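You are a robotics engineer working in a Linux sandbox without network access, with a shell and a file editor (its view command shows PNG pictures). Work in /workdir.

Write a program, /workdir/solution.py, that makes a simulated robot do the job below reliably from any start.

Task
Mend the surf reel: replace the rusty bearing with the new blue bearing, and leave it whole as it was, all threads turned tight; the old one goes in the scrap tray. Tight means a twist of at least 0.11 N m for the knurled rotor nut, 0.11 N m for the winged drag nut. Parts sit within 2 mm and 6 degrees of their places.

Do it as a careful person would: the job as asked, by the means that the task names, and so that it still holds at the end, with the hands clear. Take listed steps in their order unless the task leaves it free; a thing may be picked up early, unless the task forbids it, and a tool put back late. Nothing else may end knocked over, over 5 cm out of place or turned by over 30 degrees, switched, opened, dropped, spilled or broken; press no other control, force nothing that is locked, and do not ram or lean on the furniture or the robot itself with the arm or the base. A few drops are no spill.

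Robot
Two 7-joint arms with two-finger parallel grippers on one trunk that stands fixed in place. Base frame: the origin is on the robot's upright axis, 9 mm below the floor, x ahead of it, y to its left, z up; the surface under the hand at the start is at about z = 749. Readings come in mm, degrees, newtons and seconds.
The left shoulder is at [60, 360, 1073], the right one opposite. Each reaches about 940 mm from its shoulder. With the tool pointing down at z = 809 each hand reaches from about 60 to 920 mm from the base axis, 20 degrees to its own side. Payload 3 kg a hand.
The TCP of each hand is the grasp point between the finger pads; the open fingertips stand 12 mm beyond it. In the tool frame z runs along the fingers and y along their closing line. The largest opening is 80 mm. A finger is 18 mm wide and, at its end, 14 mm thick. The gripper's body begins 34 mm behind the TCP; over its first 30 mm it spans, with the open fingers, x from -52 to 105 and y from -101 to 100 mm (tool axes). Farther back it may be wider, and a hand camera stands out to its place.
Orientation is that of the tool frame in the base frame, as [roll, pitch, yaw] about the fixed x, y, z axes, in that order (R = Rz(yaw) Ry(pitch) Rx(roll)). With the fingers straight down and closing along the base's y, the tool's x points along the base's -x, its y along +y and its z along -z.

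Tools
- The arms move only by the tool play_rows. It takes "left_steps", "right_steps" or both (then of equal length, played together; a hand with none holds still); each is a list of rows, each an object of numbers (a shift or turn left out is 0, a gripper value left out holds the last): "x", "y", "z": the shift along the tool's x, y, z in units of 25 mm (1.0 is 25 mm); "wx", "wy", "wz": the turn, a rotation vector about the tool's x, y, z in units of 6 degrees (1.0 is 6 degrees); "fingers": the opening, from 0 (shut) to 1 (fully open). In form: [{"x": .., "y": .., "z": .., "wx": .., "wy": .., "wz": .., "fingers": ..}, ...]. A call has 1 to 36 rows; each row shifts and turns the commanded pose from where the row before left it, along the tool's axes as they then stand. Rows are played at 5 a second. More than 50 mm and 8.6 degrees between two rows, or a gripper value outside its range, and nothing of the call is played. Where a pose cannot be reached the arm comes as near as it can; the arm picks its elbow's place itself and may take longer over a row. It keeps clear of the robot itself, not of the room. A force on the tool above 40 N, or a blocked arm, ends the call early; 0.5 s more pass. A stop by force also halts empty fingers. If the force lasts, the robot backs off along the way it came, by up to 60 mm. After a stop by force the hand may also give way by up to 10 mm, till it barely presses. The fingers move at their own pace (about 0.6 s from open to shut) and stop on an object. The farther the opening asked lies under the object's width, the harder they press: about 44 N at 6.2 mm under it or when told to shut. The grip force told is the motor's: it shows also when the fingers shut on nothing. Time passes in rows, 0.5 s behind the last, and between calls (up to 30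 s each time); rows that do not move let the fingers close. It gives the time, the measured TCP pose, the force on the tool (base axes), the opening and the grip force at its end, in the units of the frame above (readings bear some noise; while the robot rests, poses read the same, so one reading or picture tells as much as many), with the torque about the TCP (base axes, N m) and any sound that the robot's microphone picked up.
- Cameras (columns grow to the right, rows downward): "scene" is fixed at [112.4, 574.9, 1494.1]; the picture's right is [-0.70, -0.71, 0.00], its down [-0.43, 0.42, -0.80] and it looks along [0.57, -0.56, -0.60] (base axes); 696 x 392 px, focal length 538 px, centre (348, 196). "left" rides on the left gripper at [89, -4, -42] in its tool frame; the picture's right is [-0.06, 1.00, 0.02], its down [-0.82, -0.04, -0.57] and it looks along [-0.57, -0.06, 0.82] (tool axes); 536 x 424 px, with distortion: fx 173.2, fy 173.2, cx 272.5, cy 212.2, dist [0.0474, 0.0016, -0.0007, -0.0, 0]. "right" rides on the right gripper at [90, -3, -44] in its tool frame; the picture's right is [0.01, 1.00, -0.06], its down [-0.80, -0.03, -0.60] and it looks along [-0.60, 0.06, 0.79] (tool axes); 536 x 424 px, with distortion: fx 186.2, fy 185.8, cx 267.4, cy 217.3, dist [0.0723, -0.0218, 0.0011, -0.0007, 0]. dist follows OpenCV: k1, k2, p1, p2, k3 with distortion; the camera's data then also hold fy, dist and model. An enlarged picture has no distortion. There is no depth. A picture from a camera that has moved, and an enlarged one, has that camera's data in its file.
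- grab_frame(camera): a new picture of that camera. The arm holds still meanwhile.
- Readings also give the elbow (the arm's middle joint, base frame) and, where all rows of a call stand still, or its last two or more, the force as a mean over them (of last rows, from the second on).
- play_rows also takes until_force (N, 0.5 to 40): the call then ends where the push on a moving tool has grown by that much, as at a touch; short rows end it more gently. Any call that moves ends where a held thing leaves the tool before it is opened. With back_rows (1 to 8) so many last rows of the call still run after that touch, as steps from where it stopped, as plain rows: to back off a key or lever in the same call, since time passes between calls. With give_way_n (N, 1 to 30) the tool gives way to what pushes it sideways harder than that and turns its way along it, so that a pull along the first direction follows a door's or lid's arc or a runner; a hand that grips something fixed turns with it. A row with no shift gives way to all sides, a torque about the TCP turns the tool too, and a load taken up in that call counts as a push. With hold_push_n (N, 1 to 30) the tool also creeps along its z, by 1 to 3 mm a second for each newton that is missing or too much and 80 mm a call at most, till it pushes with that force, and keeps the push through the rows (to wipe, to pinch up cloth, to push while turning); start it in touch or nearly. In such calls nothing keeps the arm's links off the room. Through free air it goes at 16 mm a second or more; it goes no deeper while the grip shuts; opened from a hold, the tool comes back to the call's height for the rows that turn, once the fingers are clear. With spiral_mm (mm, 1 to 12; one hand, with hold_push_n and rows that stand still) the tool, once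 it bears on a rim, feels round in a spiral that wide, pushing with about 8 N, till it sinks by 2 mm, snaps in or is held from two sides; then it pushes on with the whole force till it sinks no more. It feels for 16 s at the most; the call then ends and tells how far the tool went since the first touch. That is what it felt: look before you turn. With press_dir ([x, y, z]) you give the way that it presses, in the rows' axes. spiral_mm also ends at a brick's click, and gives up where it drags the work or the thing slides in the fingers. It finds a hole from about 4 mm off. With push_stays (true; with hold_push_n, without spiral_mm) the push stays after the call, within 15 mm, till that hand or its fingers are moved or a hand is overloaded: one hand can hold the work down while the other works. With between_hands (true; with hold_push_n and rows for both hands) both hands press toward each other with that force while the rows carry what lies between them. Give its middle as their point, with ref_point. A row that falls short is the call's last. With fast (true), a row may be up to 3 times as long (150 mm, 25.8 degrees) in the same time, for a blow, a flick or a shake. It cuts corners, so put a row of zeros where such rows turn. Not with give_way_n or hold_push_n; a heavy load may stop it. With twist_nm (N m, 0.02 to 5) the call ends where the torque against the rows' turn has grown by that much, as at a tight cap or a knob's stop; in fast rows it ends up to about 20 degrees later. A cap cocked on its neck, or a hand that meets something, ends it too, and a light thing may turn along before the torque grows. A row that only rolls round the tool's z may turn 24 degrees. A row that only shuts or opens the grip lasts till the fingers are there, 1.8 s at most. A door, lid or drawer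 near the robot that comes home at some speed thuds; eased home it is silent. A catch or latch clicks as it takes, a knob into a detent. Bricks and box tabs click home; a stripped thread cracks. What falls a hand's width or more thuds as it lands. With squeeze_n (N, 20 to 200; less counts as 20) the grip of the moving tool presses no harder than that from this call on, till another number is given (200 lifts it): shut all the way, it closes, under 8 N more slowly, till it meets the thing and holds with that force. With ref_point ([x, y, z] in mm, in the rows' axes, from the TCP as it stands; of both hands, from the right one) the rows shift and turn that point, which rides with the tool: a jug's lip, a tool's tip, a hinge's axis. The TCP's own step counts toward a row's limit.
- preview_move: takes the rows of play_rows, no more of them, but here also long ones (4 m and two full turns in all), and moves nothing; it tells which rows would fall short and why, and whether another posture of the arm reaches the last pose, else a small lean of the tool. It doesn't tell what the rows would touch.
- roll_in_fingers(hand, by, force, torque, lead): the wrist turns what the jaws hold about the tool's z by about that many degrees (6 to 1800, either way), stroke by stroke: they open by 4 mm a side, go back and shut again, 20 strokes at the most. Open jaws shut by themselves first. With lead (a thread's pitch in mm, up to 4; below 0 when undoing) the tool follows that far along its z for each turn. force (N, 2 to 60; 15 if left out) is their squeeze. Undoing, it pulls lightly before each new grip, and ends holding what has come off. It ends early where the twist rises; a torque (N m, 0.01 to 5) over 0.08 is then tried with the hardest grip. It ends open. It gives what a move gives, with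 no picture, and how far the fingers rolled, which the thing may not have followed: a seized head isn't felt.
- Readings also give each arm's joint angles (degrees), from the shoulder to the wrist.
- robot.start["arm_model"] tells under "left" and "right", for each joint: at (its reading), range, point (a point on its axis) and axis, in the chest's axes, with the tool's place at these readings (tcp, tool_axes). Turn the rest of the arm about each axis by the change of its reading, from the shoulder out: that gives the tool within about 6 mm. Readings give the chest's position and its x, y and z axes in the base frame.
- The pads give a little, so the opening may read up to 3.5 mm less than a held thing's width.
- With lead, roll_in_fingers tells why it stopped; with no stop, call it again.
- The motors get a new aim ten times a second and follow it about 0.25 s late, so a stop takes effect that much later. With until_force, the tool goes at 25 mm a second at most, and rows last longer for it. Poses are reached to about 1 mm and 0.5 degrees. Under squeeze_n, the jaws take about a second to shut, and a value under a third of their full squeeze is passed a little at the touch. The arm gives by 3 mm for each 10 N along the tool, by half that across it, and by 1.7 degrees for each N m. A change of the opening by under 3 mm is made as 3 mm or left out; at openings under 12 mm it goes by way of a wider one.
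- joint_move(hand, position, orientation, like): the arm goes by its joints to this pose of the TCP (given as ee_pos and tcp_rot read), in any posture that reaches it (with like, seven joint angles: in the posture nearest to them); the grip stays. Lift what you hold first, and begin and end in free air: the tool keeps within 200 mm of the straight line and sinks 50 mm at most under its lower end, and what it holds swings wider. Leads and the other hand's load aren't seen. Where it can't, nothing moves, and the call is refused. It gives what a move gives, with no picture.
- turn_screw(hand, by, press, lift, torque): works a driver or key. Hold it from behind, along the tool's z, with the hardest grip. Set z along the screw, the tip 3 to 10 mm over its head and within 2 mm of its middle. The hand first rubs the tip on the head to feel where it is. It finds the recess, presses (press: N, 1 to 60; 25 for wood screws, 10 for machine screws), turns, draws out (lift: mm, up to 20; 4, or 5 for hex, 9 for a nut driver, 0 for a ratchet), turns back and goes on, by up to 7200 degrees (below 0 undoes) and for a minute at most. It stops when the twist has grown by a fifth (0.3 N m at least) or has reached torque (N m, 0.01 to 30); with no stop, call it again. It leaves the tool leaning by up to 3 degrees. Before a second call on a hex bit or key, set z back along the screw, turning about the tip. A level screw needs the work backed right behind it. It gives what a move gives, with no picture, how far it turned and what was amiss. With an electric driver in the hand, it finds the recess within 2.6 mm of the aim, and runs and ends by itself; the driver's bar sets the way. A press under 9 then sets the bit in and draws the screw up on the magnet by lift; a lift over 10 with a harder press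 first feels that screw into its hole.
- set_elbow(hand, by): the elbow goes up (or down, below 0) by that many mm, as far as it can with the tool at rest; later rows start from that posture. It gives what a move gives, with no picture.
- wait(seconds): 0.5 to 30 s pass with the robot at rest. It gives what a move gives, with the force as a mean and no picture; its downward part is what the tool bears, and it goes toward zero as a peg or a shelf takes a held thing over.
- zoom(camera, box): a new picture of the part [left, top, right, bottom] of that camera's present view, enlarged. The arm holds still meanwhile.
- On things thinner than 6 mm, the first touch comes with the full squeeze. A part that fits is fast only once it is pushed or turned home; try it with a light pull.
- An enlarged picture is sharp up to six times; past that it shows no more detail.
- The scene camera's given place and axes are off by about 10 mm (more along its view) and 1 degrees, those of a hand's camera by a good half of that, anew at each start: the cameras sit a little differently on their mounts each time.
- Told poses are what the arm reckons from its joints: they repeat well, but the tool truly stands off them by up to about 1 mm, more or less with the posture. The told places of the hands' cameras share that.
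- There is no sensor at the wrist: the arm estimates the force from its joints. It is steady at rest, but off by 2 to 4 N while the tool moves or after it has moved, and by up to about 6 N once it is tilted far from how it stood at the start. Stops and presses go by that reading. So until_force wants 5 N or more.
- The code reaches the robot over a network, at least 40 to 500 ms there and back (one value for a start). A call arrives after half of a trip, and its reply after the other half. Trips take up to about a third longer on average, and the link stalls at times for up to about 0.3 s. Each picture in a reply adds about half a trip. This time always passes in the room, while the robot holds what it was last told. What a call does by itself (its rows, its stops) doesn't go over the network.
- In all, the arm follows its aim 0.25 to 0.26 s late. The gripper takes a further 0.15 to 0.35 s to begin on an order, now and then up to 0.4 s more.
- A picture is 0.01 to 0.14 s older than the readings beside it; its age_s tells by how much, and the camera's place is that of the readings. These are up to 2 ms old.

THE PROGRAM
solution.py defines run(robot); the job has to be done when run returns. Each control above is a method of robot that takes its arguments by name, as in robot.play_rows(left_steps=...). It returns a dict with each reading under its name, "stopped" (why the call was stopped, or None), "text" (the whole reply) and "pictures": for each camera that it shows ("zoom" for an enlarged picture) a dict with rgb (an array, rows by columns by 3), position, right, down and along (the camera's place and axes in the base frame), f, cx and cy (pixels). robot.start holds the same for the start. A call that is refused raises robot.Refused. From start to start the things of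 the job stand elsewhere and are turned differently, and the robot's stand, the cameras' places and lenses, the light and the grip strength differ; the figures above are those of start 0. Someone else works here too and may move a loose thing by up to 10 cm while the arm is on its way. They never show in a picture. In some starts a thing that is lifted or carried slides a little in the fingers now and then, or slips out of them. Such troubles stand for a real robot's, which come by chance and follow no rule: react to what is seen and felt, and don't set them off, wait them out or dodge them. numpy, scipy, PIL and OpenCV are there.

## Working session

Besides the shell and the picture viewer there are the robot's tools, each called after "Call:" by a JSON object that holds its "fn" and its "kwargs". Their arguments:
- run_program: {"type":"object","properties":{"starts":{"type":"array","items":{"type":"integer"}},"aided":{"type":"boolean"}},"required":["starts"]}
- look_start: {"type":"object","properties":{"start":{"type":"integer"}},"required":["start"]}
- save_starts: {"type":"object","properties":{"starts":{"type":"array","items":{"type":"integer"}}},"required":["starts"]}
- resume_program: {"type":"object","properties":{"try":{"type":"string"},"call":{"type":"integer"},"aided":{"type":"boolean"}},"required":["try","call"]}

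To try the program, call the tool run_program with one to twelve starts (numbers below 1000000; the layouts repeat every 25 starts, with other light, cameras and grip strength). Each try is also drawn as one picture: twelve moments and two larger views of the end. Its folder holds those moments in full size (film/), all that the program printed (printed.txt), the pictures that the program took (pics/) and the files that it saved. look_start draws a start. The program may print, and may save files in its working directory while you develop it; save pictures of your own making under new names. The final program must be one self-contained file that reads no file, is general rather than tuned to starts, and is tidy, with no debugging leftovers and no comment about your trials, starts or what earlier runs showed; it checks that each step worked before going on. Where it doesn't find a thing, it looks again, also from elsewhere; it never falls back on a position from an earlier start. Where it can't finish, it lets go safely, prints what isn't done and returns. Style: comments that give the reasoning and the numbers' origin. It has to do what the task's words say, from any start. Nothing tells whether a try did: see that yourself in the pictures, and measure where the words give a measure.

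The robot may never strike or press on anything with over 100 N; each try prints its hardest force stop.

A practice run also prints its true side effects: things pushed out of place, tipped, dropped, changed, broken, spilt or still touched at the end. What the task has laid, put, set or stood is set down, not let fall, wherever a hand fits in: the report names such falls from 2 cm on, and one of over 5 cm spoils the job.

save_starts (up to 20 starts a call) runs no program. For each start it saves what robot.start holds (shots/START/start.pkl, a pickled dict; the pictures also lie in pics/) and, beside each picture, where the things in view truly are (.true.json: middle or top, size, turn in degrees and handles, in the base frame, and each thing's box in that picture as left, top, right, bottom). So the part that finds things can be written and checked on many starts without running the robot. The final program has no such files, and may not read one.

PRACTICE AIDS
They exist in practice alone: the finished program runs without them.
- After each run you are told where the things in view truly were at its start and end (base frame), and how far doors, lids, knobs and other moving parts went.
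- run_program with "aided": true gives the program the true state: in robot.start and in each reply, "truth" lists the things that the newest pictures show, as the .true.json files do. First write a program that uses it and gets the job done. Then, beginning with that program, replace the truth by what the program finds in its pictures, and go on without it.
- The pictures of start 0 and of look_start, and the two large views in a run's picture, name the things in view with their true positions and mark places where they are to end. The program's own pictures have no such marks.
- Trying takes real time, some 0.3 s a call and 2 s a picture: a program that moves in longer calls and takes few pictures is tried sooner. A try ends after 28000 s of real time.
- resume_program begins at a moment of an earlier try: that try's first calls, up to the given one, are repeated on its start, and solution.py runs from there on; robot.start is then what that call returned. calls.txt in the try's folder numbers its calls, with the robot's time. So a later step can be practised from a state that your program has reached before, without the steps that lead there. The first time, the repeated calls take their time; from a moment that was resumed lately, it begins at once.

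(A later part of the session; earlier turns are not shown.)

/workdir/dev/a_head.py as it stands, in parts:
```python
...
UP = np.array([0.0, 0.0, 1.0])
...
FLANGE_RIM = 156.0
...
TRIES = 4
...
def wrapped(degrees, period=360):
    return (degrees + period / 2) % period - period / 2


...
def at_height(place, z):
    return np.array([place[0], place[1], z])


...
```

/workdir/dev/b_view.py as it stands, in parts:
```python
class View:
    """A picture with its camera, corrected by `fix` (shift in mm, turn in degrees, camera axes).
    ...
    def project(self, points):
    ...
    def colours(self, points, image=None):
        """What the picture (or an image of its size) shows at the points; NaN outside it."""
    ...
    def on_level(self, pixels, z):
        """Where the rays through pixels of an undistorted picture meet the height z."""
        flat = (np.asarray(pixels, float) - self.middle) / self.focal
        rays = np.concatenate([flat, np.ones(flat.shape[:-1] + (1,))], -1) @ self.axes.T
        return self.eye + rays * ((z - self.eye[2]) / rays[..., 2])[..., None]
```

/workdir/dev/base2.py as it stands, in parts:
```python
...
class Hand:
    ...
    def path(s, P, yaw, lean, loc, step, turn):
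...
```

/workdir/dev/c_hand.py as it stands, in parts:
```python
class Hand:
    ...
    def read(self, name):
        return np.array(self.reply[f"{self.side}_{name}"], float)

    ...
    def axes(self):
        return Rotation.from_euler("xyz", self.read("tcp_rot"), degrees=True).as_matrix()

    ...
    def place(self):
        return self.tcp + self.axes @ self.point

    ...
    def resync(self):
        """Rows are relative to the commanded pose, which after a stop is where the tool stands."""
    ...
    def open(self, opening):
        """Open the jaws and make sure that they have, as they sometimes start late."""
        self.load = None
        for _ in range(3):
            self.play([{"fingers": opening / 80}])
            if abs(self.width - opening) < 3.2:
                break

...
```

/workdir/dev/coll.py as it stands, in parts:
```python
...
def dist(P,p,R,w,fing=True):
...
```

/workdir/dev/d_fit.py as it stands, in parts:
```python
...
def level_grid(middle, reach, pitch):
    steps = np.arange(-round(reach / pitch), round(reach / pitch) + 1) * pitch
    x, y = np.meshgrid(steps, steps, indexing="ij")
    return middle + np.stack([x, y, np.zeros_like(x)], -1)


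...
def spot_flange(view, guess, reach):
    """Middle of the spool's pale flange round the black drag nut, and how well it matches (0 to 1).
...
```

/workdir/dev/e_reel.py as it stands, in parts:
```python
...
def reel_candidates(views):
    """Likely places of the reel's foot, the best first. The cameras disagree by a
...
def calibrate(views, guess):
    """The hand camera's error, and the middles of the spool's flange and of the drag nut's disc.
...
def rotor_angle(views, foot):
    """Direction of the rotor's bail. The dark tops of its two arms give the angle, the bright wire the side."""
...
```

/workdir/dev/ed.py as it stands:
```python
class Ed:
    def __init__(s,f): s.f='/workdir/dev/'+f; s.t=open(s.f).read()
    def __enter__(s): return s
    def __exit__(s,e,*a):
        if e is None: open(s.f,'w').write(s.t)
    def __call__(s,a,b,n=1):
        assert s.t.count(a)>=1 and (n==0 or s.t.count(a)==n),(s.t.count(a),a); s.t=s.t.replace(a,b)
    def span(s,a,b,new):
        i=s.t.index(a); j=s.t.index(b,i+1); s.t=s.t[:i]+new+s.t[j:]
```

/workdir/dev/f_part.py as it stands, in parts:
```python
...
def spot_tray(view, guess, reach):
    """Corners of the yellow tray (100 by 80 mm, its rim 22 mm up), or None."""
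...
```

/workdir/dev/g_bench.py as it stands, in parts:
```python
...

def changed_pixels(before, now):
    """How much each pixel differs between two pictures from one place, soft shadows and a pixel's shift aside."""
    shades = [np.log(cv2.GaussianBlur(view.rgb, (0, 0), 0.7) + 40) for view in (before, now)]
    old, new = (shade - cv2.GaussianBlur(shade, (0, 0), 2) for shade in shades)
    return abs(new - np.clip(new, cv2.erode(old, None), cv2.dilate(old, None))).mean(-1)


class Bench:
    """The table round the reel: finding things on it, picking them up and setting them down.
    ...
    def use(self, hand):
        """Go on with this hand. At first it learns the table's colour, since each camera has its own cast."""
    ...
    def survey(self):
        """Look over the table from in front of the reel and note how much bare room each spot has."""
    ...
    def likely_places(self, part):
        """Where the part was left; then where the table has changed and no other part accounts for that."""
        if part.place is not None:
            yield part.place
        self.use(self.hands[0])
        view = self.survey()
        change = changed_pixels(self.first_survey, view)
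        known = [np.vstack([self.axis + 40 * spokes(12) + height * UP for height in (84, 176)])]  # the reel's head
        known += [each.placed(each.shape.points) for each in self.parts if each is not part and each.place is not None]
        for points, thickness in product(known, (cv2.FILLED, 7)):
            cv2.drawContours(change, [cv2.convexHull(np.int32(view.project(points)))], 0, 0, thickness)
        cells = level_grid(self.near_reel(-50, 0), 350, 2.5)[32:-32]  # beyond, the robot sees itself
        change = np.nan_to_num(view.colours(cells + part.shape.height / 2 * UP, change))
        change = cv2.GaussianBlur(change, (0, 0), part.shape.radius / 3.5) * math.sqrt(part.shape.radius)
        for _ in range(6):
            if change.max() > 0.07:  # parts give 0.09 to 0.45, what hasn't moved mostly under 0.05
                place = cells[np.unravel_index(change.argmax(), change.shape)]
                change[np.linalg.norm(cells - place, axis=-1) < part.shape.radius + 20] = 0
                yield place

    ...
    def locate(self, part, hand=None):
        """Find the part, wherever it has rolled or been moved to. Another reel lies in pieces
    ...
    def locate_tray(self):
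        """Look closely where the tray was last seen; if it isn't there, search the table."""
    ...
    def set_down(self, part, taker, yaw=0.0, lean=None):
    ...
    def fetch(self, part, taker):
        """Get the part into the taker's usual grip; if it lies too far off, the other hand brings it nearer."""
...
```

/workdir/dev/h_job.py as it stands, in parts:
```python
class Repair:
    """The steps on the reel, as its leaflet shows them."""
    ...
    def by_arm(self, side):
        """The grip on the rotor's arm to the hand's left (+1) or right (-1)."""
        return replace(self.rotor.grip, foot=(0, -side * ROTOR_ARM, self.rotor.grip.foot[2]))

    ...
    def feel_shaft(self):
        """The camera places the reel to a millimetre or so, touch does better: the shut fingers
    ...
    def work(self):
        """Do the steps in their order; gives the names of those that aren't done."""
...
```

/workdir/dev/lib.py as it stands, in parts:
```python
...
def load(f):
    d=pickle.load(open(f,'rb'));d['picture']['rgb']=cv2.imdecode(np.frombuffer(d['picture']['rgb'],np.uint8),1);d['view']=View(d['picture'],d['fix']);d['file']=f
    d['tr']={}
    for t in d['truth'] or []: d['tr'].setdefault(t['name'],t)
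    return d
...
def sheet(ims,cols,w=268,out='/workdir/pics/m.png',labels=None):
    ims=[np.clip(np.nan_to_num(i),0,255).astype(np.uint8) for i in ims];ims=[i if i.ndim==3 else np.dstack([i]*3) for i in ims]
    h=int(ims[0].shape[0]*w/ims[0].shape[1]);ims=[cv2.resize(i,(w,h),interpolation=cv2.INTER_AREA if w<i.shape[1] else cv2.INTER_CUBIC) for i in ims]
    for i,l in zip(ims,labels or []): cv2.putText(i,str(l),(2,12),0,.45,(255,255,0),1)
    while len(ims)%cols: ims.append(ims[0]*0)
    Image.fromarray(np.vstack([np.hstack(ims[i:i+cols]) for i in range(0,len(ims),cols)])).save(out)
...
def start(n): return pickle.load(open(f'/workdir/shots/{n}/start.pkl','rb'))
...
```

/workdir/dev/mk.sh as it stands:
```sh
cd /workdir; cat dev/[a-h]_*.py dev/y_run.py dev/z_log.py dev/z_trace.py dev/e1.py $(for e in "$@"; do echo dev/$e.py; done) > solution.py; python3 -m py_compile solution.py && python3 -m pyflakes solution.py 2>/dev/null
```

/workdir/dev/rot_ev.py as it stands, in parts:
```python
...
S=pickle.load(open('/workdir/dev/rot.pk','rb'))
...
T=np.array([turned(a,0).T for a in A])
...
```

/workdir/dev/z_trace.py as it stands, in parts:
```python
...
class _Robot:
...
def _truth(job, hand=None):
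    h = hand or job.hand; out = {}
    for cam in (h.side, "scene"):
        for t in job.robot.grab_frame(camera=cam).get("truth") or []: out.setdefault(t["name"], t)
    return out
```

View /workdir/pics/m.png

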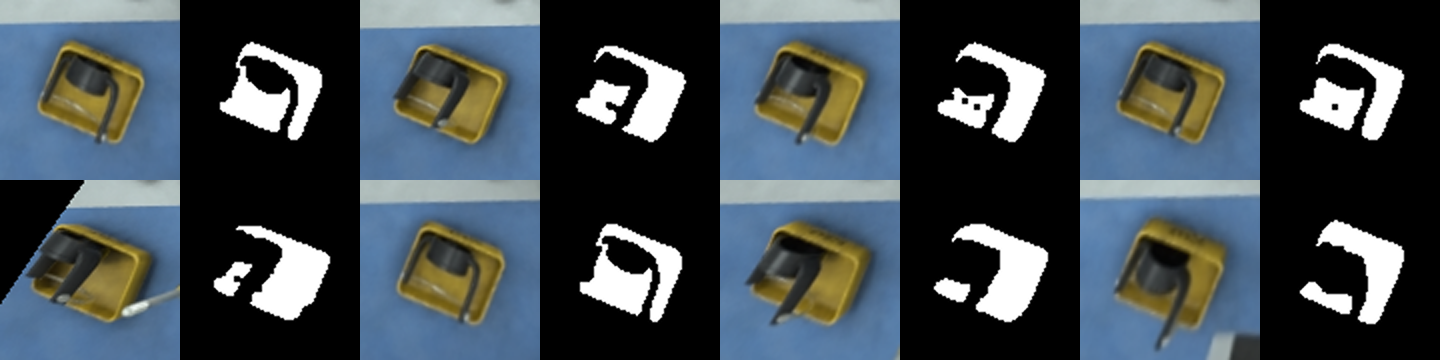

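```bash
cd /workdir; python3 - <<'E'
import sys;sys.path.insert(0,'/workdir/dev')
from ed import Ed
with Ed('f_part.py') as e:
    e('''    mask = cv2.morphologyEx(np.uint8((r > 1.8 * b) & (g > 0.61 * r)), cv2.MORPH_CLOSE, np.ones((3, 3)))
    for outline in cv2.findContours(mask, cv2.RETR_EXTERNAL, cv2.CHAIN_APPROX_SIMPLE)[0]:
        box = cv2.minAreaRect(outline)
        if abs(2 * np.sort(box[1]) - (80, 100)).sum() < 35 and cv2.contourArea(outline) > 0.7 * np.prod(box[1]):
            return np.array([grid[0, 0] + (2 * i, 2 * j, 0) for j, i in cv2.boxPoints(box)])
''','''    yellow = np.uint8((r > 1.8 * b) & (g > 0.61 * r))
    for gap in (3, 13):  # cells of 2 mm; the wider gap bridges a part that has fallen across the tray
        mask = cv2.morphologyEx(yellow, cv2.MORPH_CLOSE, np.ones((gap, gap)))
        for outline in map(cv2.convexHull, cv2.findContours(mask, cv2.RETR_EXTERNAL, cv2.CHAIN_APPROX_SIMPLE)[0]):
            box = cv2.minAreaRect(outline)
            if abs(2 * np.sort(box[1]) - (80, 100)).sum() < 35 and cv2.contourArea(outline) > 0.82 * np.prod(box[1]):
                return np.array([grid[0, 0] + (2 * i, 2 * j, 0) for j, i in cv2.boxPoints(box)])
''')
E
cat > dev/t_tray2.py <<'E'
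import sys;sys.path.insert(0,'/workdir/dev')
from lib import *
def old(view, guess, reach):
    grid = level_grid(guess, reach, 2)
    r, g, b = np.moveaxis(view.colours(grid + 20 * UP) + 4, -1, 0)
    mask = cv2.morphologyEx(np.uint8((r > 1.8 * b) & (g > 0.61 * r)), cv2.MORPH_CLOSE, np.ones((3, 3)))
    for outline in cv2.findContours(mask, cv2.RETR_EXTERNAL, cv2.CHAIN_APPROX_SIMPLE)[0]:
        box = cv2.minAreaRect(outline)
        if abs(2 * np.sort(box[1]) - (80, 100)).sum() < 35 and cv2.contourArea(outline) > 0.7 * np.prod(box[1]):
            return np.array([grid[0, 0] + (2 * i, 2 * j, 0) for j, i in cv2.boxPoints(box)])
def jview(f):
    d=json.load(open(f[:-4]+'.json'));d['rgb']=np.array(Image.open(f).convert('RGB'));return View(d)
n=0
for R in sorted(glob.glob('/workdir/runs/1[01][0156]_start*')):
    for f in sorted(glob.glob(R+'/pics/*_left.png')+glob.glob(R+'/pics/*_right.png'),key=lambda f:int(os.path.basename(f).split('_')[0]))[2:]:
        v=jview(f);g=np.array([600,0,745.]);a=old(v,g,500);b=spot_tray(v,g,500);n+=1
        if (a is None)!=(b is None) or a is not None and np.linalg.norm(a.mean(0)-b.mean(0))>1:
            print(f[14:],None if a is None else a.mean(0),None if b is None else b.mean(0))
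print(n)
E
time python3 dev/t_tray2.py
```

```text
100_start304/pics/034_left.png [688.93  -4.83 745.  ] [863.82 264.52 745.  ]
100_start311/pics/034_left.png [575.86 237.63 745.  ] [980.51  71.37 745.  ]
101_start311/pics/1041_left.png [575.59 240.1  745.  ] [1052.   96.  745.]
105_start15/pics/030_right.png [ 564.38 -157.    745.  ] [695.48 -25.75 745.  ]
105_start15/pics/034_right.png [ 565.68 -160.95  745.  ] [743.8  59.4 745. ]
105_start15/pics/079_right.png [ 564.37 -157.06  745.  ] [695.39 -25.04 745.  ]
105_start16/pics/034_left.png [646.81 -16.97 745.  ] [894.69 135.1  745.  ]
105_start19/pics/030_right.png [ 722.82 -213.84  745.  ] [820.42 -42.51 745.  ]
105_start19/pics/052_right.png [ 722.92 -213.56  745.  ] [818.62 -44.2  745.  ]
106_start13/pics/1078_right.png [798.25 -24.56 745.  ] [855.45 236.83 745.  ]
111_start24/pics/037_right.png [ 691.4  -228.78  745.  ] [827.49 -84.25 745.  ]
111_start24/pics/173_right.png [ 691.24 -228.94  745.  ] [828. -85. 745.]
111_start413/pics/034_left.png [800.27 -16.04 745.  ] [860.02 200.82 745.  ]
111_start414/pics/465_left.png None [779.75 -87.4  745.  ]
111_start414/pics/482_left.png None [779.59 -86.93 745.  ]
111_start414/pics/503_left.png None [779.31 -86.72 745.  ]
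111_start414/pics/544_left.png None [780.26 -94.78 745.  ]
111_start414/pics/547_left.png None [789.95 -79.73 745.  ]
111_start414/pics/550_left.png None [778.8  -82.83 745.  ]
111_start414/pics/554_left.png None [784.33 -90.86 745.  ]
111_start414/pics/557_left.png None [791.18 -64.81 745.  ]
111_start414/pics/560_left.png None [781.43 -96.72 745.  ]
111_start414/pics/563_left.png None [776.8  -67.66 745.  ]
111_start414/pics/566_left.png None [763.12 -84.37 745.  ]
111_start414/pics/570_left.png None [766.13 -98.78 745.  ]
111_start414/pics/573_left.png None [760.94 -69.7  745.  ]
111_start414/pics/579_left.png None [779.72 -98.88 745.  ]
111_start414/pics/589_left.png None [ 767.21 -114.48  745.  ]
111_start414/pics/592_left.png None [758.55 -53.62 745.  ]
111_start414/pics/605_left.png None [ 769.81 -114.25  745.  ]
111_start414/pics/611_left.png None [ 762.58 -115.88  745.  ]
661
real	0m36.745s
user	0m34.503s
sys	0m0.983s
```

```bash
cd /workdir; cat > dev/t_tray3.py <<'E'
exec(open('/workdir/dev/t_tray2.py').read().split('n=0')[0])
def new(view,guess,reach,T,gaps):
    grid = level_grid(guess, reach, 2)
    r, g, b = np.moveaxis(view.colours(grid + 20 * UP) + 4, -1, 0)
    out=[]
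    for gap in gaps:
      mask = cv2.morphologyEx(np.uint8((r > T * b) & (g > 0.61 * r)), cv2.MORPH_CLOSE, np.ones((gap, gap)))
      for outline in cv2.findContours(mask, cv2.RETR_EXTERNAL, cv2.CHAIN_APPROX_SIMPLE)[0]:
        box = cv2.minAreaRect(outline)
        if abs(2 * np.sort(box[1]) - (80, 100)).sum() < 35 and cv2.contourArea(outline) > 0.7 * np.prod(box[1]):
            m=np.zeros_like(mask);cv2.drawContours(m,[outline],0,1,-1);m=m>0
            out.append((np.array([grid[0, 0] + (2 * i, 2 * j, 0) for j, i in cv2.boxPoints(box)]).mean(0),gap,np.percentile((r/b)[m],[10,50,75])))
    return out
for R in sorted(glob.glob('/workdir/runs/1[01][0156]_start*')):
    ref=None;S=[];F=[];miss=0
    for f in sorted(glob.glob(R+'/pics/*_left.png')+glob.glob(R+'/pics/*_right.png'),key=lambda f:int(os.path.basename(f).split('_')[0]))[2:]:
        v=jview(f);g=np.array([600,0,745.])
        a=old(v,g,500)
        if a is not None: ref=a.mean(0)
        o=new(v,g,500,1.8,(13,));hit=False
        for c,gap,p in o:
            if ref is not None and np.linalg.norm(c-ref)<50: S.append(p);hit=True
            else: F.append((os.path.basename(f),c.round(),p))
        miss+=not hit
    if S: print(R[14:],len(S),miss,np.min(S,0),F[:3])
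E
time python3 dev/t_tray3.py
```

```text
100_start300 15 0 [3.2  7.64 8.95] [('438_left.png', array([713., 357., 745.]), array([1.36, 1.47, 1.76]))]
100_start301 17 0 [2.58 3.9  4.34] []
100_start302 14 0 [2.74 4.74 5.34] []
100_start303 14 0 [2.82 5.25 5.99] []
100_start304 15 0 [2.61 3.71 4.4 ] []
100_start305 14 0 [2.7  4.67 5.32] []
100_start306 16 0 [2.26 2.58 2.74] []
100_start307 17 0 [2.43 3.07 3.25] []
100_start308 14 0 [2.11 2.45 2.68] []
100_start309 15 0 [2.74 4.78 5.43] []
100_start310 16 0 [2.49 3.14 3.42] []
100_start311 14 0 [2.75 3.79 4.18] []
101_start311 20 0 [2.5  3.53 3.91] []
105_start12 20 0 [2.78 4.49 4.86] []
105_start13 15 0 [2.74 3.55 3.93] []
105_start14 14 0 [2.79 3.94 4.33] []
105_start15 15 0 [2.66 3.5  3.9 ] []
105_start16 17 0 [2.29 2.71 2.96] []
105_start17 15 0 [2.6  3.61 4.02] []
105_start18 14 0 [2.49 3.33 3.6 ] []
105_start19 16 0 [2.67 4.21 4.57] []
105_start20 14 0 [2.58 4.01 4.42] []
105_start21 15 0 [2.41 2.78 2.89] []
106_start12 15 0 [2.8  4.55 4.91] []
106_start13 16 0 [2.52 3.46 3.96] []
106_start20 14 0 [2.59 3.96 4.38] []
106_start37 14 0 [2.5  3.77 3.98] []
106_start38 14 0 [2.7  4.62 5.42] []
106_start63 14 0 [2.65 3.92 4.3 ] []
110_start12 1 0 [ 3.24 10.83 13.96] []
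111_start22 15 0 [2.47 3.46 3.92] []
111_start23 18 0 [2.52 3.19 3.54] []
111_start24 15 0 [2.49 3.68 4.24] []
111_start413 14 0 [2.33 2.86 3.07] []
111_start414 24 10 [0.93 2.16 2.78] []
111_start415 16 0 [2.44 3.14 3.55] []
111_start416 15 0 [2.43 2.76 2.92] []
111_start417 14 0 [2.72 4.22 4.88] []
111_start418 17 0 [2.63 3.92 4.3 ] []
111_start419 14 0 [2.91 5.08 5.82] []
111_start420 28 0 [2.59 3.61 4.05] []
111_start421 17 0 [2.47 3.08 3.39] []
real	0m35.937s
user	0m35.277s
sys	0m0.900s
```

```bash
cd /workdir; python3 - <<'E'
import sys;sys.path.insert(0,'/workdir/dev')
from ed import Ed
with Ed('f_part.py') as e:
    e('''in map(cv2.convexHull, cv2.findContours(mask, cv2.RETR_EXTERNAL, cv2.CHAIN_APPROX_SIMPLE)[0]):''','''in cv2.findContours(mask, cv2.RETR_EXTERNAL, cv2.CHAIN_APPROX_SIMPLE)[0]:''')
    e('> 0.82 * np.prod','> 0.7 * np.prod')
with Ed('g_bench.py') as e:
    e('''    def scrap(self, part):
        """Stand the part in the middle of the tray, whose floor is 4 mm up; done when it is seen in there."""
        for _ in range(TRIES):
            self.locate(part)
            self.locate_tray()
            if cv2.pointPolygonTest(self.tray[:, :2].astype(np.float32), tuple(part.place[:2]), True) > 3:
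                return self.use(self.hands[0])
            floor''','''    def in_tray(self):
        """The parts that were last seen inside the tray's rim."""
        rim = self.tray[:, :2].astype(np.float32)
        return [part for part in self.parts
                if part.place is not None and cv2.pointPolygonTest(rim, tuple(part.place[:2]), True) > 3]

    def scrap(self, part):
        """Stand the part in the middle of the tray, whose floor is 4 mm up; done when it is seen in there.
        Good parts that have fallen into the tray are taken out first."""
        for stray in self.in_tray():
            if stray is not part:
                self.fetch(stray, self.hands[0])
                with suppress(Slipped):
                    self.set_down(stray, self.hand)
        for _ in range(TRIES):
            self.locate(part)
            self.locate_tray()
            if part in self.in_tray():
                return self.use(self.hands[0])
            floor''')
E
cat > dev/e14.py <<'E'
import glob,json,os
from PIL import Image
NAMES={'drag nut':'winged drag nut','spool':'surf reel spool','shim':'red spool shim','clicker gear':'clicker gear','rotor nut':'knurled rotor nut','rotor':'surf reel rotor','retainer':'bearing retainer','rusty bearing':'rusty bearing','blue bearing':'blue bearing'}
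def jpic(f):
    d=json.load(open(f[:-4]+'.json'));d['rgb']=np.array(Image.open(f).convert('RGB'));return d
def rebuild(robot,folder,n,side):
    """state for a run that saved none: from its pictures, and the parts' places from the truth"""
    now=dict(robot.start);S=_pk.load(open('/workdir/shots/%d/start.pkl'%n,'rb'));S.pop('truth',None)
    robot.start.update(S)
    job=_S['job']=Repair(_Robot(robot))
    for h in job.hands: h.reply=now;h.resync()
    job.hands.sort(key=lambda h:h.side!=side);h=job.hand=job.hands[0]
    if h.sign*h.yaw>100: h.yaw-=360*h.sign
    guess=reel_candidates([View(p) for p in S['pictures'].values()])[0]+FLANGE_RIM*UP
    views=[View(jpic(f)) for f in sorted(glob.glob(folder+'/pics/0*_zoom.png'))[:6]]
    fix,flange,nut,mis=calibrate(views,spot_flange(views[0],guess,35)[0]);h.fix=fix
    job.first_seen=at_height(nut,flange[2]-FLANGE_RIM);job.axis=job.first_seen.copy();job.slack=7
    job.rotor.grip=job.by_arm(h.sign)
    B=job.bench=Bench(job.hands,job.axis,wrapped(rotor_angle(views,job.axis+84*UP)),[job.drag_nut,job.spool,job.shim,job.gear,job.rotor_nut,job.rotor,job.retainer,job.old,job.new])
    B.first_survey=View(jpic(sorted(glob.glob(folder+'/pics/0*_%s.png'%side))[1]),fix)
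    B.tray=spot_tray(B.first_survey,job.axis,450)
    B.use(h);B.survey();T=_truth(job)
    for p in B.parts:
        t=T.get(NAMES[p.name]);print(p.name,t and (np.array(t['centre'])-job.axis,t.get('tilt')))
        if t and math.dist(t['centre'][:2],job.axis[:2])>10: p.place=at_height(t['centre'],job.axis[2])
    return job
def run(robot):
    job=rebuild(robot,'/workdir/runs/111_start414',414,'left');B=job.bench
    job.feel_shaft();B.locate(job.rotor)
    _FROM[:]=11,15
    print(job.work())
E
sh dev/mk.sh e14; ls shots | tr '\n' ' '
```

```text
0 1 10 11 2 25 26 27 28 29 3 30 31 32 33 34 35 36 4 5 50 51 52 53 54 55 56 57 6 7 8 9 
```

Call:
{"fn": "save_starts", "kwargs": {"starts": [414,420]}}

```text
shots/414: start.pkl, pics/000_scene.true.json, pics/000_right.true.json, pics/000_left.true.json
shots/420: start.pkl, pics/000_scene.true.json, pics/000_right.true.json, pics/000_left.true.json
```

Call:
{"fn": "resume_program", "kwargs": {"try": "111_start414", "call": 484, "aided": true}}

```text
start 414: the program ran to its end; ended at 1775 s after 294 calls; force stops 0; side effects: none; picture: runs/113_start414/film.png
truly, at the start (base frame, mm): blue bearing middle [795.0, 231.0, 736.0], turned 174.0 degrees; surf reel rotor middle [795.0, 75.0, 843.0], turned -88.0 degrees; surf reel spool middle [786.0, 74.0, 863.0], turned -88.0 degrees; winged drag nut middle [786.0, 74.0, 897.0], turned 113.0 degrees; scrap tray top [779.0, -101.0, 734.0], turned -106.0 degrees; bronze click wheel middle [728.0, 454.0, 734.0], turned -81.0 degrees; red pawl middle [779.0, 324.0, 735.0], turned -19.0 degrees; gear bridge middle [669.0, -380.0, 768.0], turned -100.0 degrees; scrap tray middle [779.0, -101.0, 742.0], turned -106.0 degrees
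truly, at the end (base frame, mm): blue bearing middle [787.0, 74.0, 824.0], turned -141.0 degrees; bearing retainer middle [786.0, 74.0, 827.0], turned -170.0 degrees; surf reel rotor middle [795.0, 75.0, 843.0], turned -88.0 degrees; clicker gear middle [607.0, 175.0, 734.0], turned 0.0 degrees; red spool shim middle [667.0, 185.0, 733.0], turned 0.0 degrees; surf reel spool middle [646.0, 25.0, 755.0], turned -90.0 degrees; knurled rotor nut middle [657.0, 245.0, 737.0], turned -162.0 degrees; winged drag nut middle [668.0, 115.0, 740.0], turned -180.0 degrees; rusty bearing middle [788.0, -101.0, 740.0], turned -111.0 degrees; scrap tray top [791.0, -104.0, 734.0], turned -115.0 degrees; red pawl middle [779.0, 324.0, 735.0], turned -19.0 degrees; scrap tray middle [791.0, -104.0, 742.0], turned -115.0 degrees; pawl spring middle [802.0, 376.0, 735.0], turned -120.0 degrees; fly reel spool middle [914.0, 359.0, 751.0], turned -149.0 degrees; surf reel leaflet middle [1097.0, 37.0, 863.0], turned -90.0 degrees; red pawl middle [812.0, 437.0, 735.0], turned -6.0 degrees
drag nut (array([-118.7,   40.6,   10.2]), 0)
spool (array([-140.7,  -49.4,   25.2]), 0)
shim (array([-119.7,  110.6,    3.2]), 0)
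clicker gear (array([-179.7,  100.6,    4.2]), 0)
rotor nut (array([-129.7,  170.6,    7.2]), 0)
rotor (array([  -0.7, -180.4,   28.2]), 72)
retainer (array([-114.7, -124.4,    6.2]), 0)
rusty bearing (array([-218.7,  -20.4,    6.2]), 0)
blue bearing (array([  8.3, 156.6,   6.2]), 0)
[]
```

View /workdir/runs/113_start414/film.png

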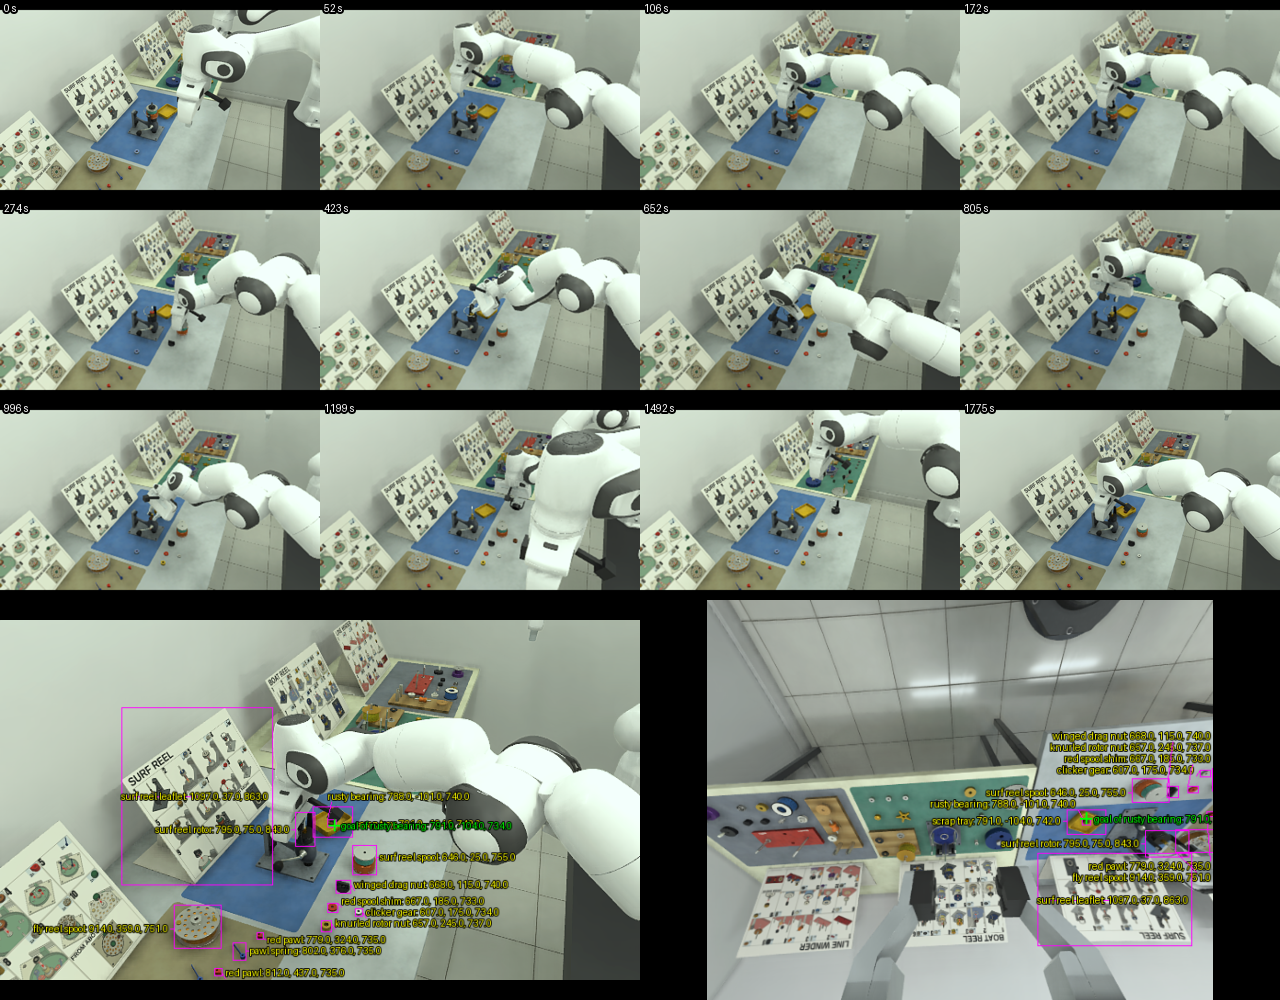

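```bash
cd /workdir; grep -E "^=====|^  (pick|sight|set_down|stand_up|fetch|lower)|spot" runs/113_start414/trace.txt | cut -c1-150 | head -70
```

```text
   spot (73, 35) 333.0 0.48 0.45 [  -6.6 -185. ] [   2.2 -177.8]
  sight rotor -> 0.47 #35 t=1124.6 r at=[  -1.2 -179.   189.6] y=90 l=0 w=79.9 g=0 F=[-0.3 -0.8  0.3] Tz=-0.02 j=[ 45.  -6.  59. -55.] err=[-0.9  0.9 
===== 11 put the rusty bearing in the scrap tray
   spot (73, 35) 332.0 0.46 0.46 [   1.9 -177.9] [  -6.4 -185. ]
  sight rotor -> 0.46 #41 t=1143.0 r at=[  -2.6 -180.4  189. ] y=-90 l=0 w=79.9 g=0 F=[-0.4  0.5 -0.3] Tz=0.09 j=[ 19.   8.  51. 116.] err=[-0.4  1.  
  pick rotor -28.0 -> True #58 t=1183.8 r at=[  -2.3 -181.5    0. ] y=-28 l=0 w=7.2 g=45 F=[ 0.3 -0.9  0.1] Tz=0.08 j=[23. 10. 74. 55.] err=[-0.2  0.1
  lower rotor -90.0 0 -> True #63 t=1202.2 r at=[-149.8 -251.4   -0.3] y=-90 l=0 w=20.2 g=0 F=[ 1.1  0.  -0.2] Tz=0.16 j=[  4.  12.  38. 108.] err=[ 0
  set_down rotor -90.0 -> None #63 t=1202.2 r at=[-149.8 -251.4   -0.3] y=-90 l=0 w=20.2 g=0 F=[ 1.1  0.  -0.2] Tz=0.16 j=[  4.  12.  38. 108.] err=[ 
  stand_up rotor -> None #63 t=1202.2 r at=[-149.8 -251.4   -0.3] y=-90 l=0 w=20.2 g=0 F=[ 1.1  0.  -0.2] Tz=0.16 j=[  4.  12.  38. 108.] err=[ 0.2 -1
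   spot (73, 0) 269.0 0.44 0.53 [-153.2 -257.5] [-154.  -257.4]
  sight rotor -> 0.49 #72 t=1220.7 l at=[-149.9 -249.9  190.2] y=-180 l=0 w=16.3 g=0 F=[-0.6 -0.2  1.4] Tz=0.08 j=[  53.   20.   68. -122.] err=[ 0.1 
  pick rotor -91.0 -> True #83 t=1257.7 l at=[-154.  -257.4    0. ] y=-91 l=0 w=7.4 g=46 F=[-1.5 -1.   1.2] Tz=0.28 j=[ 39.  26.  74. -30.] err=[-0.3 
  lower rotor 90.0 0 -> True #89 t=1282.5 l at=[-141.2  300.7   -1.1] y=90 l=0 w=20.4 g=0 F=[-2.3 -0.6  0.6] Tz=0.0 j=[ 13. -16.  41.  98.] err=[-1.2 
  set_down rotor 90.0 -> None #89 t=1282.5 l at=[-141.2  300.7   -1.1] y=90 l=0 w=20.4 g=0 F=[-2.3 -0.6  0.6] Tz=0.0 j=[ 13. -16.  41.  98.] err=[-1.2
  stand_up rotor -> None #89 t=1282.5 l at=[-141.2  300.7   -1.1] y=90 l=0 w=20.4 g=0 F=[-2.3 -0.6  0.6] Tz=0.0 j=[ 13. -16.  41.  98.] err=[-1.2  0.7
   spot (73, 0) 90.0 0.53 0.54 [-140.3  301.1] [-141.4  301. ]
  sight rotor -> 0.54 #95 t=1292.3 l at=[-141.6  300.4  189.8] y=-180 l=0 w=20.4 g=0 F=[-2.3  0.2  1.7] Tz=-0.03 j=[  63.  -60.   33. -156.] err=[-1.7
  pick rotor -90.0 -> True #105 t=1328.5 l at=[-141.2  301.1   -0. ] y=-90 l=24 w=7.7 g=45 F=[-1.6  0.2  1.5] Tz=0.11 j=[ 42. -47.  53. -95.] err=[-0.
  lower rotor -148.4 -49 -> True #112 t=1354.7 l at=[-169.2 -240.3   -0.4] y=-148 l=-49 w=19.4 g=0 F=[-0.1 -1.3  1.8] Tz=0.23 j=[ 21.  46.  77. -65.] 
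  set_down rotor -45 -49 -> None #112 t=1354.7 l at=[-169.2 -240.3   -0.4] y=-148 l=-49 w=19.4 g=0 F=[-0.1 -1.3  1.8] Tz=0.23 j=[ 21.  46.  77. -65.] 
  stand_up rotor -> None #112 t=1354.7 l at=[-169.2 -240.3   -0.4] y=-148 l=-49 w=19.4 g=0 F=[-0.1 -1.3  1.8] Tz=0.23 j=[ 21.  46.  77. -65.] err=[ 0.
   spot (0, 0) 34.0 0.64 0.65 [-180.  -246.6] [-181.4 -246.5]
  sight rotor -> 0.65 #118 t=1364.6 l at=[-169.3 -240.2  189.7] y=0 l=0 w=19.4 g=0 F=[-1.7 -0.9  2.1] Tz=0.15 j=[29. 26. 53. 54.] err=[ 0.7 -0.2 -0.3]
  pick rotor 34.0 -> True #125 t=1391.7 l at=[-180.9 -246.2   -0. ] y=34 l=0 w=7.2 g=45 F=[-0.2  0.   0.4] Tz=0.04 j=[20. 28. 55. 89.] err=[-0.1  0.4 
  fetch rotor -> None #126 t=1393.1 l at=[-180.7 -245.8   11.8] y=34 l=0 w=7.2 g=45 F=[-1.9 -0.8  0. ] Tz=0.01 j=[22. 27. 54. 90.] err=[0.1 0.9 0.4] n
  lower rotor 0.0 0.0 -> True #130 t=1409.6 l at=[-150.3 -249.    -0.5] y=0 l=0 w=16.1 g=0 F=[-1.8 -0.5  0.3] Tz=0.09 j=[24. 26. 64. 52.] err=[-0.2  1
  set_down rotor -> None #130 t=1409.6 l at=[-150.3 -249.    -0.5] y=0 l=0 w=16.1 g=0 F=[-1.8 -0.5  0.3] Tz=0.09 j=[24. 26. 64. 52.] err=[-0.2  1.   0
   spot (0, 0) 0.0 0.9 0.87 [-218.4  -19.4] [-217.9  -20.5]
  sight rusty bearing -> 0.89 #136 t=1419.6 l at=[-219.5  -19.   190.1] y=-180 l=0 w=16.1 g=0 F=[-1.3 -0.9 -0.3] Tz=0.08 j=[  64.  -28.   35. -123.] e
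  sight_tray -> True #139 t=1427.7 l at=[ -69.4 -133.9  220.5] y=0 l=0 w=16.1 g=0 F=[-2.  -0.6  0.8] Tz=-0.03 j=[22. 21. 54. 40.] err=[-1.4  1.1  0.6]
   spot (0, 0) 0.0 0.85 0.87 [-213.2  -24.3] [-221.9  -13.7]
  sight rusty bearing -> 0.86 #147 t=1445.0 r at=[-218.9  -21.7  190.8] y=180 l=0 w=20.2 g=0 F=[-0.3 -1.6  0.2] Tz=0.03 j=[  43.    2.   35. -124.] er
  pick rusty bearing 0.0 -> False #158 t=1471.3 r at=[-217.8  -19.2    0.1] y=0 l=0 w=31.9 g=0 F=[-0.4 -1.2 -0.3] Tz=0.05 j=[ 8. 31. 48. 46.] err=[-0.
   spot (90, 0) 289.0 0.0 0.0 [-284.   -85.5] [-228.5  -44. ]
  sight rusty bearing -> 0.0 #165 t=1479.9 r at=[-217.5  -19.9  190.3] y=180 l=0 w=31.9 g=0 F=[-0.8 -1.  -1.3] Tz=0.03 j=[  41.    3.   34. -125.] err
   spot (90, 0) 243.0 0.15 0.06 [  46.6 -158.6] [  38.5 -145.3]
  sight rusty bearing -> 0.1 #178 t=1510.4 r at=[  30.  -176.1  188.5] y=180 l=0 w=31.9 g=0 F=[-0.2 -1.6 -0.7] Tz=0.07 j=[  50.    2.   71. -151.] err
   spot (0, 0) 0.0 0.86 0.85 [-231.2  -71. ] [-222.3  -81.5]
  sight rusty bearing -> 0.85 #184 t=1519.4 r at=[-226.3  -80.2  189.7] y=0 l=0 w=31.9 g=0 F=[-0.9 -0.6 -0.3] Tz=0.01 j=[36.  2. 25. 47.] err=[ 1.2 -0
  pick rusty bearing 30.0 -> True #189 t=1534.6 r at=[-226.5  -76.7   -0. ] y=30 l=0 w=20.9 g=45 F=[-0.9 -0.6  0.2] Tz=0.02 j=[27.  8. 47. 28.] err=[ 
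  fetch rusty bearing -> None #190 t=1536.0 r at=[-226.4  -76.8   11.8] y=30 l=0 w=20.9 g=45 F=[-0.3 -1.  -0.7] Tz=-0.12 j=[28.  8. 46. 28.] err=[ 0.1
  lower rusty bearing 0.0 0 -> True #194 t=1554.5 r at=[   2.6 -175.2    3.9] y=0 l=0 w=31.9 g=0 F=[-1.  -0.5 -0.8] Tz=-0.01 j=[22.  7. 71. 29.] err=[
   spot (0, 0) 0.0 0.82 0.79 [   7.8 -179.8] [  -3.6 -169.5]
  sight rusty bearing -> 0.8 #200 t=1562.1 r at=[   2.9 -174.9  188.9] y=180 l=0 w=31.9 g=0 F=[-0.2 -0.7 -0.9] Tz=-0.01 j=[  49.   -6.   62. -145.] er
  sight_tray -> True #203 t=1570.0 r at=[   3.1 -175.4  218.7] y=0 l=0 w=31.9 g=0 F=[-0.1 -1.5 -0.5] Tz=-0.09 j=[26.  5. 53. 27.] err=[ 1.7  0.8 -1.2]
===== 12 fit the blue bearing
   spot (0, 0) 0.0 0.7 0.7 [  8.2 157. ] [  8.7 156.5]
  sight blue bearing -> 0.7 #211 t=1587.2 l at=[  7.1 158.1 190. ] y=-180 l=0 w=16.1 g=0 F=[-1.2 -0.1  1.8] Tz=0.05 j=[  42.  -18.   52. -154.] err=[-
  pick blue bearing -45.0 -> True #220 t=1609.7 l at=[  8.3 156.6  -0. ] y=-45 l=0 w=20.6 g=44 F=[-0.8 -0.9  1.8] Tz=0.0 j=[ 18.  -2.  64. -25.] err=[
  fetch blue bearing -> None #221 t=1611.0 l at=[  8.3 156.7  11.4] y=-45 l=0 w=20.6 g=45 F=[-1.5 -0.1  0.1] Tz=0.02 j=[ 18.  -3.  62. -25.] err=[ 0. 
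===== 13 refit the retainer
   spot (0, 0) 0.0 0.6 0.55 [-113.8 -124.5] [-114.4 -123.8]
  sight retainer -> 0.58 #257 t=1674.7 l at=[-114.2 -124.4  190.4] y=0 l=0 w=27.6 g=0 F=[-1.1 -0.8  1.1] Tz=-0.01 j=[15. 23. 43. 39.] err=[ 0.1 -0.4  
  pick retainer -123.8 -> True #263 t=1696.1 l at=[-113.9 -124.3    0. ] y=-124 l=-35 w=31.9 g=45 F=[-0.2 -0.3  0.6] Tz=0.07 j=[ 17.  31.  67. -54.] e
  fetch retainer -> None #264 t=1697.5 l at=[-113.6 -124.2   12. ] y=-124 l=-35 w=31.9 g=45 F=[-0.9 -1.2  0. ] Tz=0.13 j=[ 17.  30.  66. -55.] err=[ 0
===== 14 refit the rotor
   spot (0, 0) 0.0 0.66 0.64 [-150.6 -249.3] [-151.6 -248.8]
  sight rotor -> 0.65 #278 t=1726.1 l at=[-149.6 -249.5  189.5] y=0 l=0 w=43.0 g=0 F=[-1.6 -0.6  0.8] Tz=0.07 j=[17. 34. 57. 48.] err=[ 0.4  0.5 -0.5]
  pick rotor 0.0 -> True #287 t=1754.9 l at=[-151.1 -249.1    0. ] y=0 l=0 w=7.2 g=45 F=[-0.9 -0.4  1.8] Tz=0.16 j=[16. 30. 62. 49.] err=[ 0.4 -0.  -0
  fetch rotor -> None #288 t=1756.3 l at=[-151.3 -248.8   12.4] y=0 l=0 w=7.2 g=45 F=[-0.6 -1.5 -0.6] Tz=-0.01 j=[16. 30. 60. 49.] err=[0.2 0.3 0.3] n
```

```bash
cd /workdir; cat > dev/t_chg.py <<'E'
import sys;sys.path.insert(0,'/workdir/dev')
from lib import *
def jview(f):
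    d=json.load(open(f[:-4]+'.json'));d['rgb']=np.array(Image.open(f).convert('RGB'));return View(d)
R='/workdir/runs/'+sys.argv[1]
F=sorted(glob.glob(R+'/pics/*_left.png')+glob.glob(R+'/pics/*_right.png'),key=lambda f:int(os.path.basename(f).split('_')[0]))[2:]
a=jview(F[0]);ims=[];L=[]
for f in F[1:]:
    v=jview(f)
    if np.linalg.norm(v.eye-a.eye)<10:
        print(os.path.basename(f),v.eye-a.eye,Rotation.from_matrix(a.axes.T@v.axes).as_rotvec(degrees=True))
        ims+=[v.rgb,changed_pixels(a,v)*3000];L+=[os.path.basename(f),'']
k=int(sys.argv[2])
sheet(ims[2*k:2*k+12],4,400,labels=L[2*k:])
E
python3 dev/t_chg.py 111_start420 8
```

```text
037_left.png [0.7 0.1 0.5] [ 0.35 -0.09  0.13]
075_left.png [ 0.6  1.1 -0.4] [ 0.13 -0.01  0.14]
182_left.png [ 0.4  0.  -0.2] [ 0.26  0.02 -0.02]
222_left.png [ 1.3 -1.1  0. ] [0.19 0.2  0.02]
237_left.png [ 0.9  0.3 -0.8] [ 0.22  0.1  -0.12]
252_left.png [ 0.8 -0.1 -0.8] [ 0.12 -0.16 -0.1 ]
444_left.png [ 0.2  0.6 -0.5] [ 0.11 -0.05  0.15]
453_left.png [ 0.2  0.6 -0.7] [ 0.12 -0.12  0.06]
477_left.png [ 0.3 -0.1 -1.3] [ 0.18  0.03 -0.08]
489_left.png [ 1.3  1.2 -0.3] [ 0.49 -0.28  0.24]
541_left.png [ 0.1  1.8 -0.7] [ 0.33 -0.1   0.05]
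642_left.png [ 0.8 -0.2 -1.7] [0.17 0.02 0.14]
695_left.png [ 0.2  0.3 -0.7] [ 0.31 -0.03  0.21]
750_right.png [1.6 4.  0.4] [4.57 0.27 5.22]
782_left.png [ 1.1 -0.1 -0.4] [0.29 0.01 0.11]
1127_right.png [ 1.4  4.1 -0.1] [4.48 0.44 5.06]
1185_left.png [ 0.5 -0.2 -0.5] [0.24 0.21 0.11]
1196_right.png [1.7 3.5 0.8] [4.45 0.66 4.93]
1297_left.png [ 1.3  0.4 -0.8] [ 0.29 -0.18  0.15]
1321_left.png [ 1.6  0.2 -0.7] [ 0.36 -0.11  0.17]
1344_left.png [ 1.1  0.7 -1. ] [ 0.29 -0.07  0.19]
1366_left.png [ 1.5  0.6 -0.5] [ 0.29 -0.06  0.02]
```

View /workdir/pics/m.png

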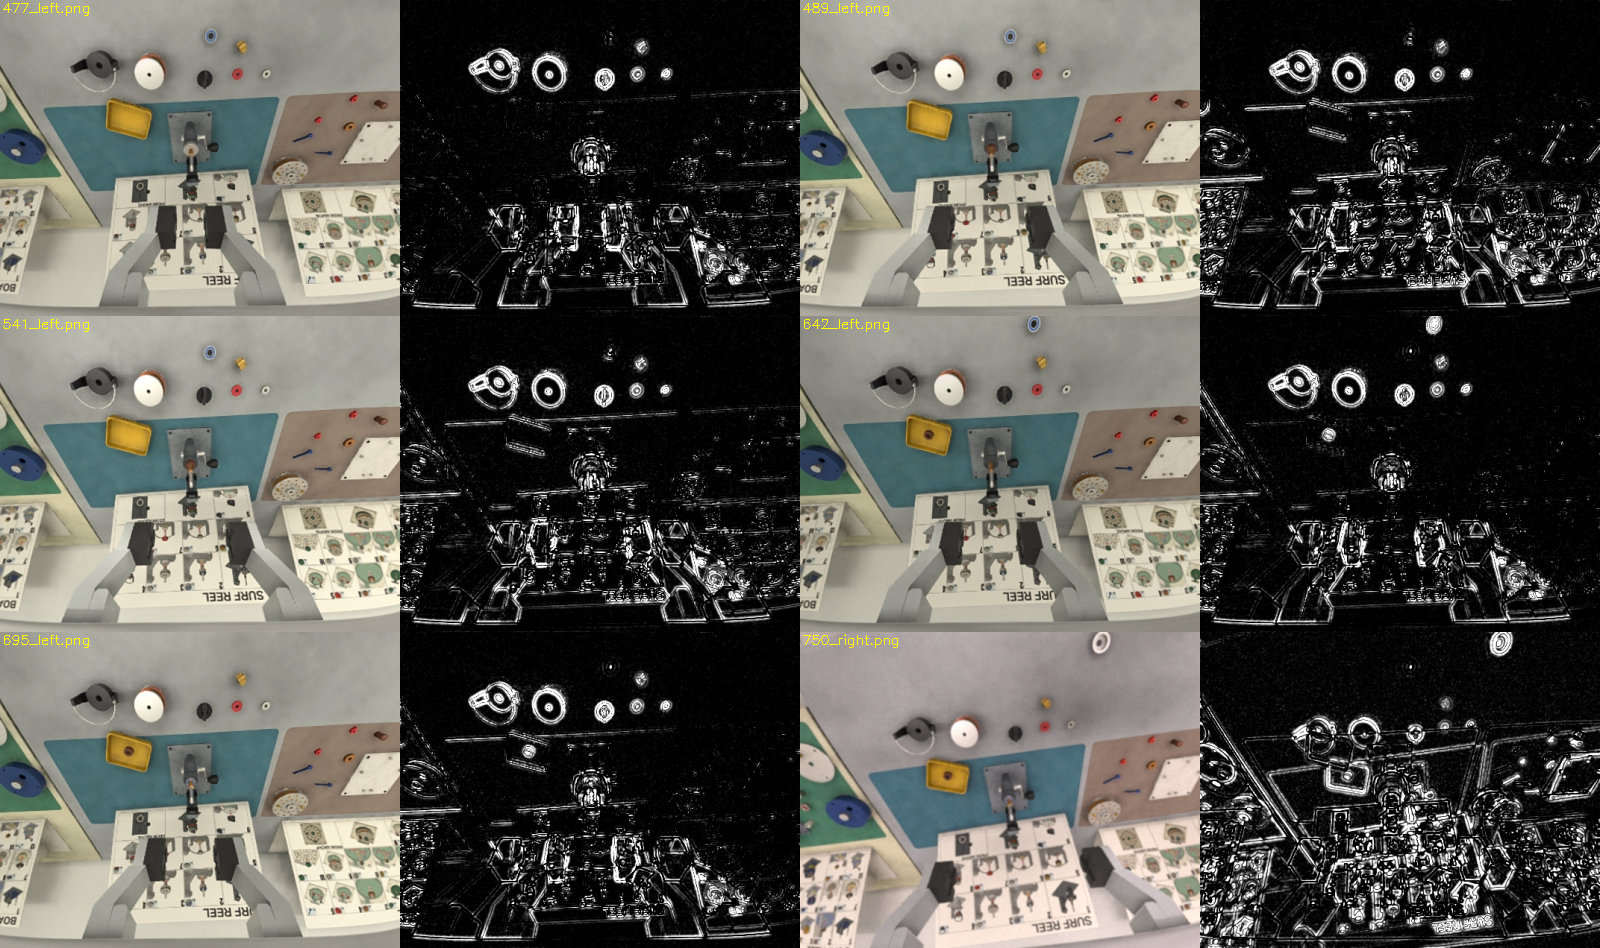

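```bash
cd /workdir; python3 - <<'E'
import sys;sys.path.insert(0,'/workdir/dev')
from ed import Ed
with Ed('g_bench.py') as e:
    e('''def changed_pixels(before, now):
    """How much each pixel differs between two pictures from one place, soft shadows and a pixel's shift aside."""
    shades = [np.log(cv2.GaussianBlur(view.rgb, (0, 0), 0.7) + 40) for view in (before, now)]
''','''def changed_pixels(before, now, table):
    """How much each pixel differs between two pictures from nearly one place, soft shadows and a pixel's shift
    aside. Poses repeat only to half a degree, so the earlier picture is first shifted onto the later one."""
    pixels = np.indices(now.rgb.shape[1::-1]).T
    points = now.on_level(pixels, table)
    sources = np.float32(pixels + before.project(points) - now.project(points))
    shifted = cv2.remap(before.rgb, sources, None, cv2.INTER_CUBIC, borderMode=cv2.BORDER_REPLICATE)
    shades = [np.log(cv2.GaussianBlur(rgb.clip(0), (0, 0), 0.7) + 40) for rgb in (shifted, now.rgb)]
''')
    e('changed_pixels(self.first_survey, view)','changed_pixels(self.first_survey, view, self.axis[2])')
E
sed -i 's/changed_pixels(a,v)/changed_pixels(a,v,745)/' dev/t_chg.py; python3 dev/t_chg.py 111_start420 8 >/dev/null
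```

```text
(no output)
```

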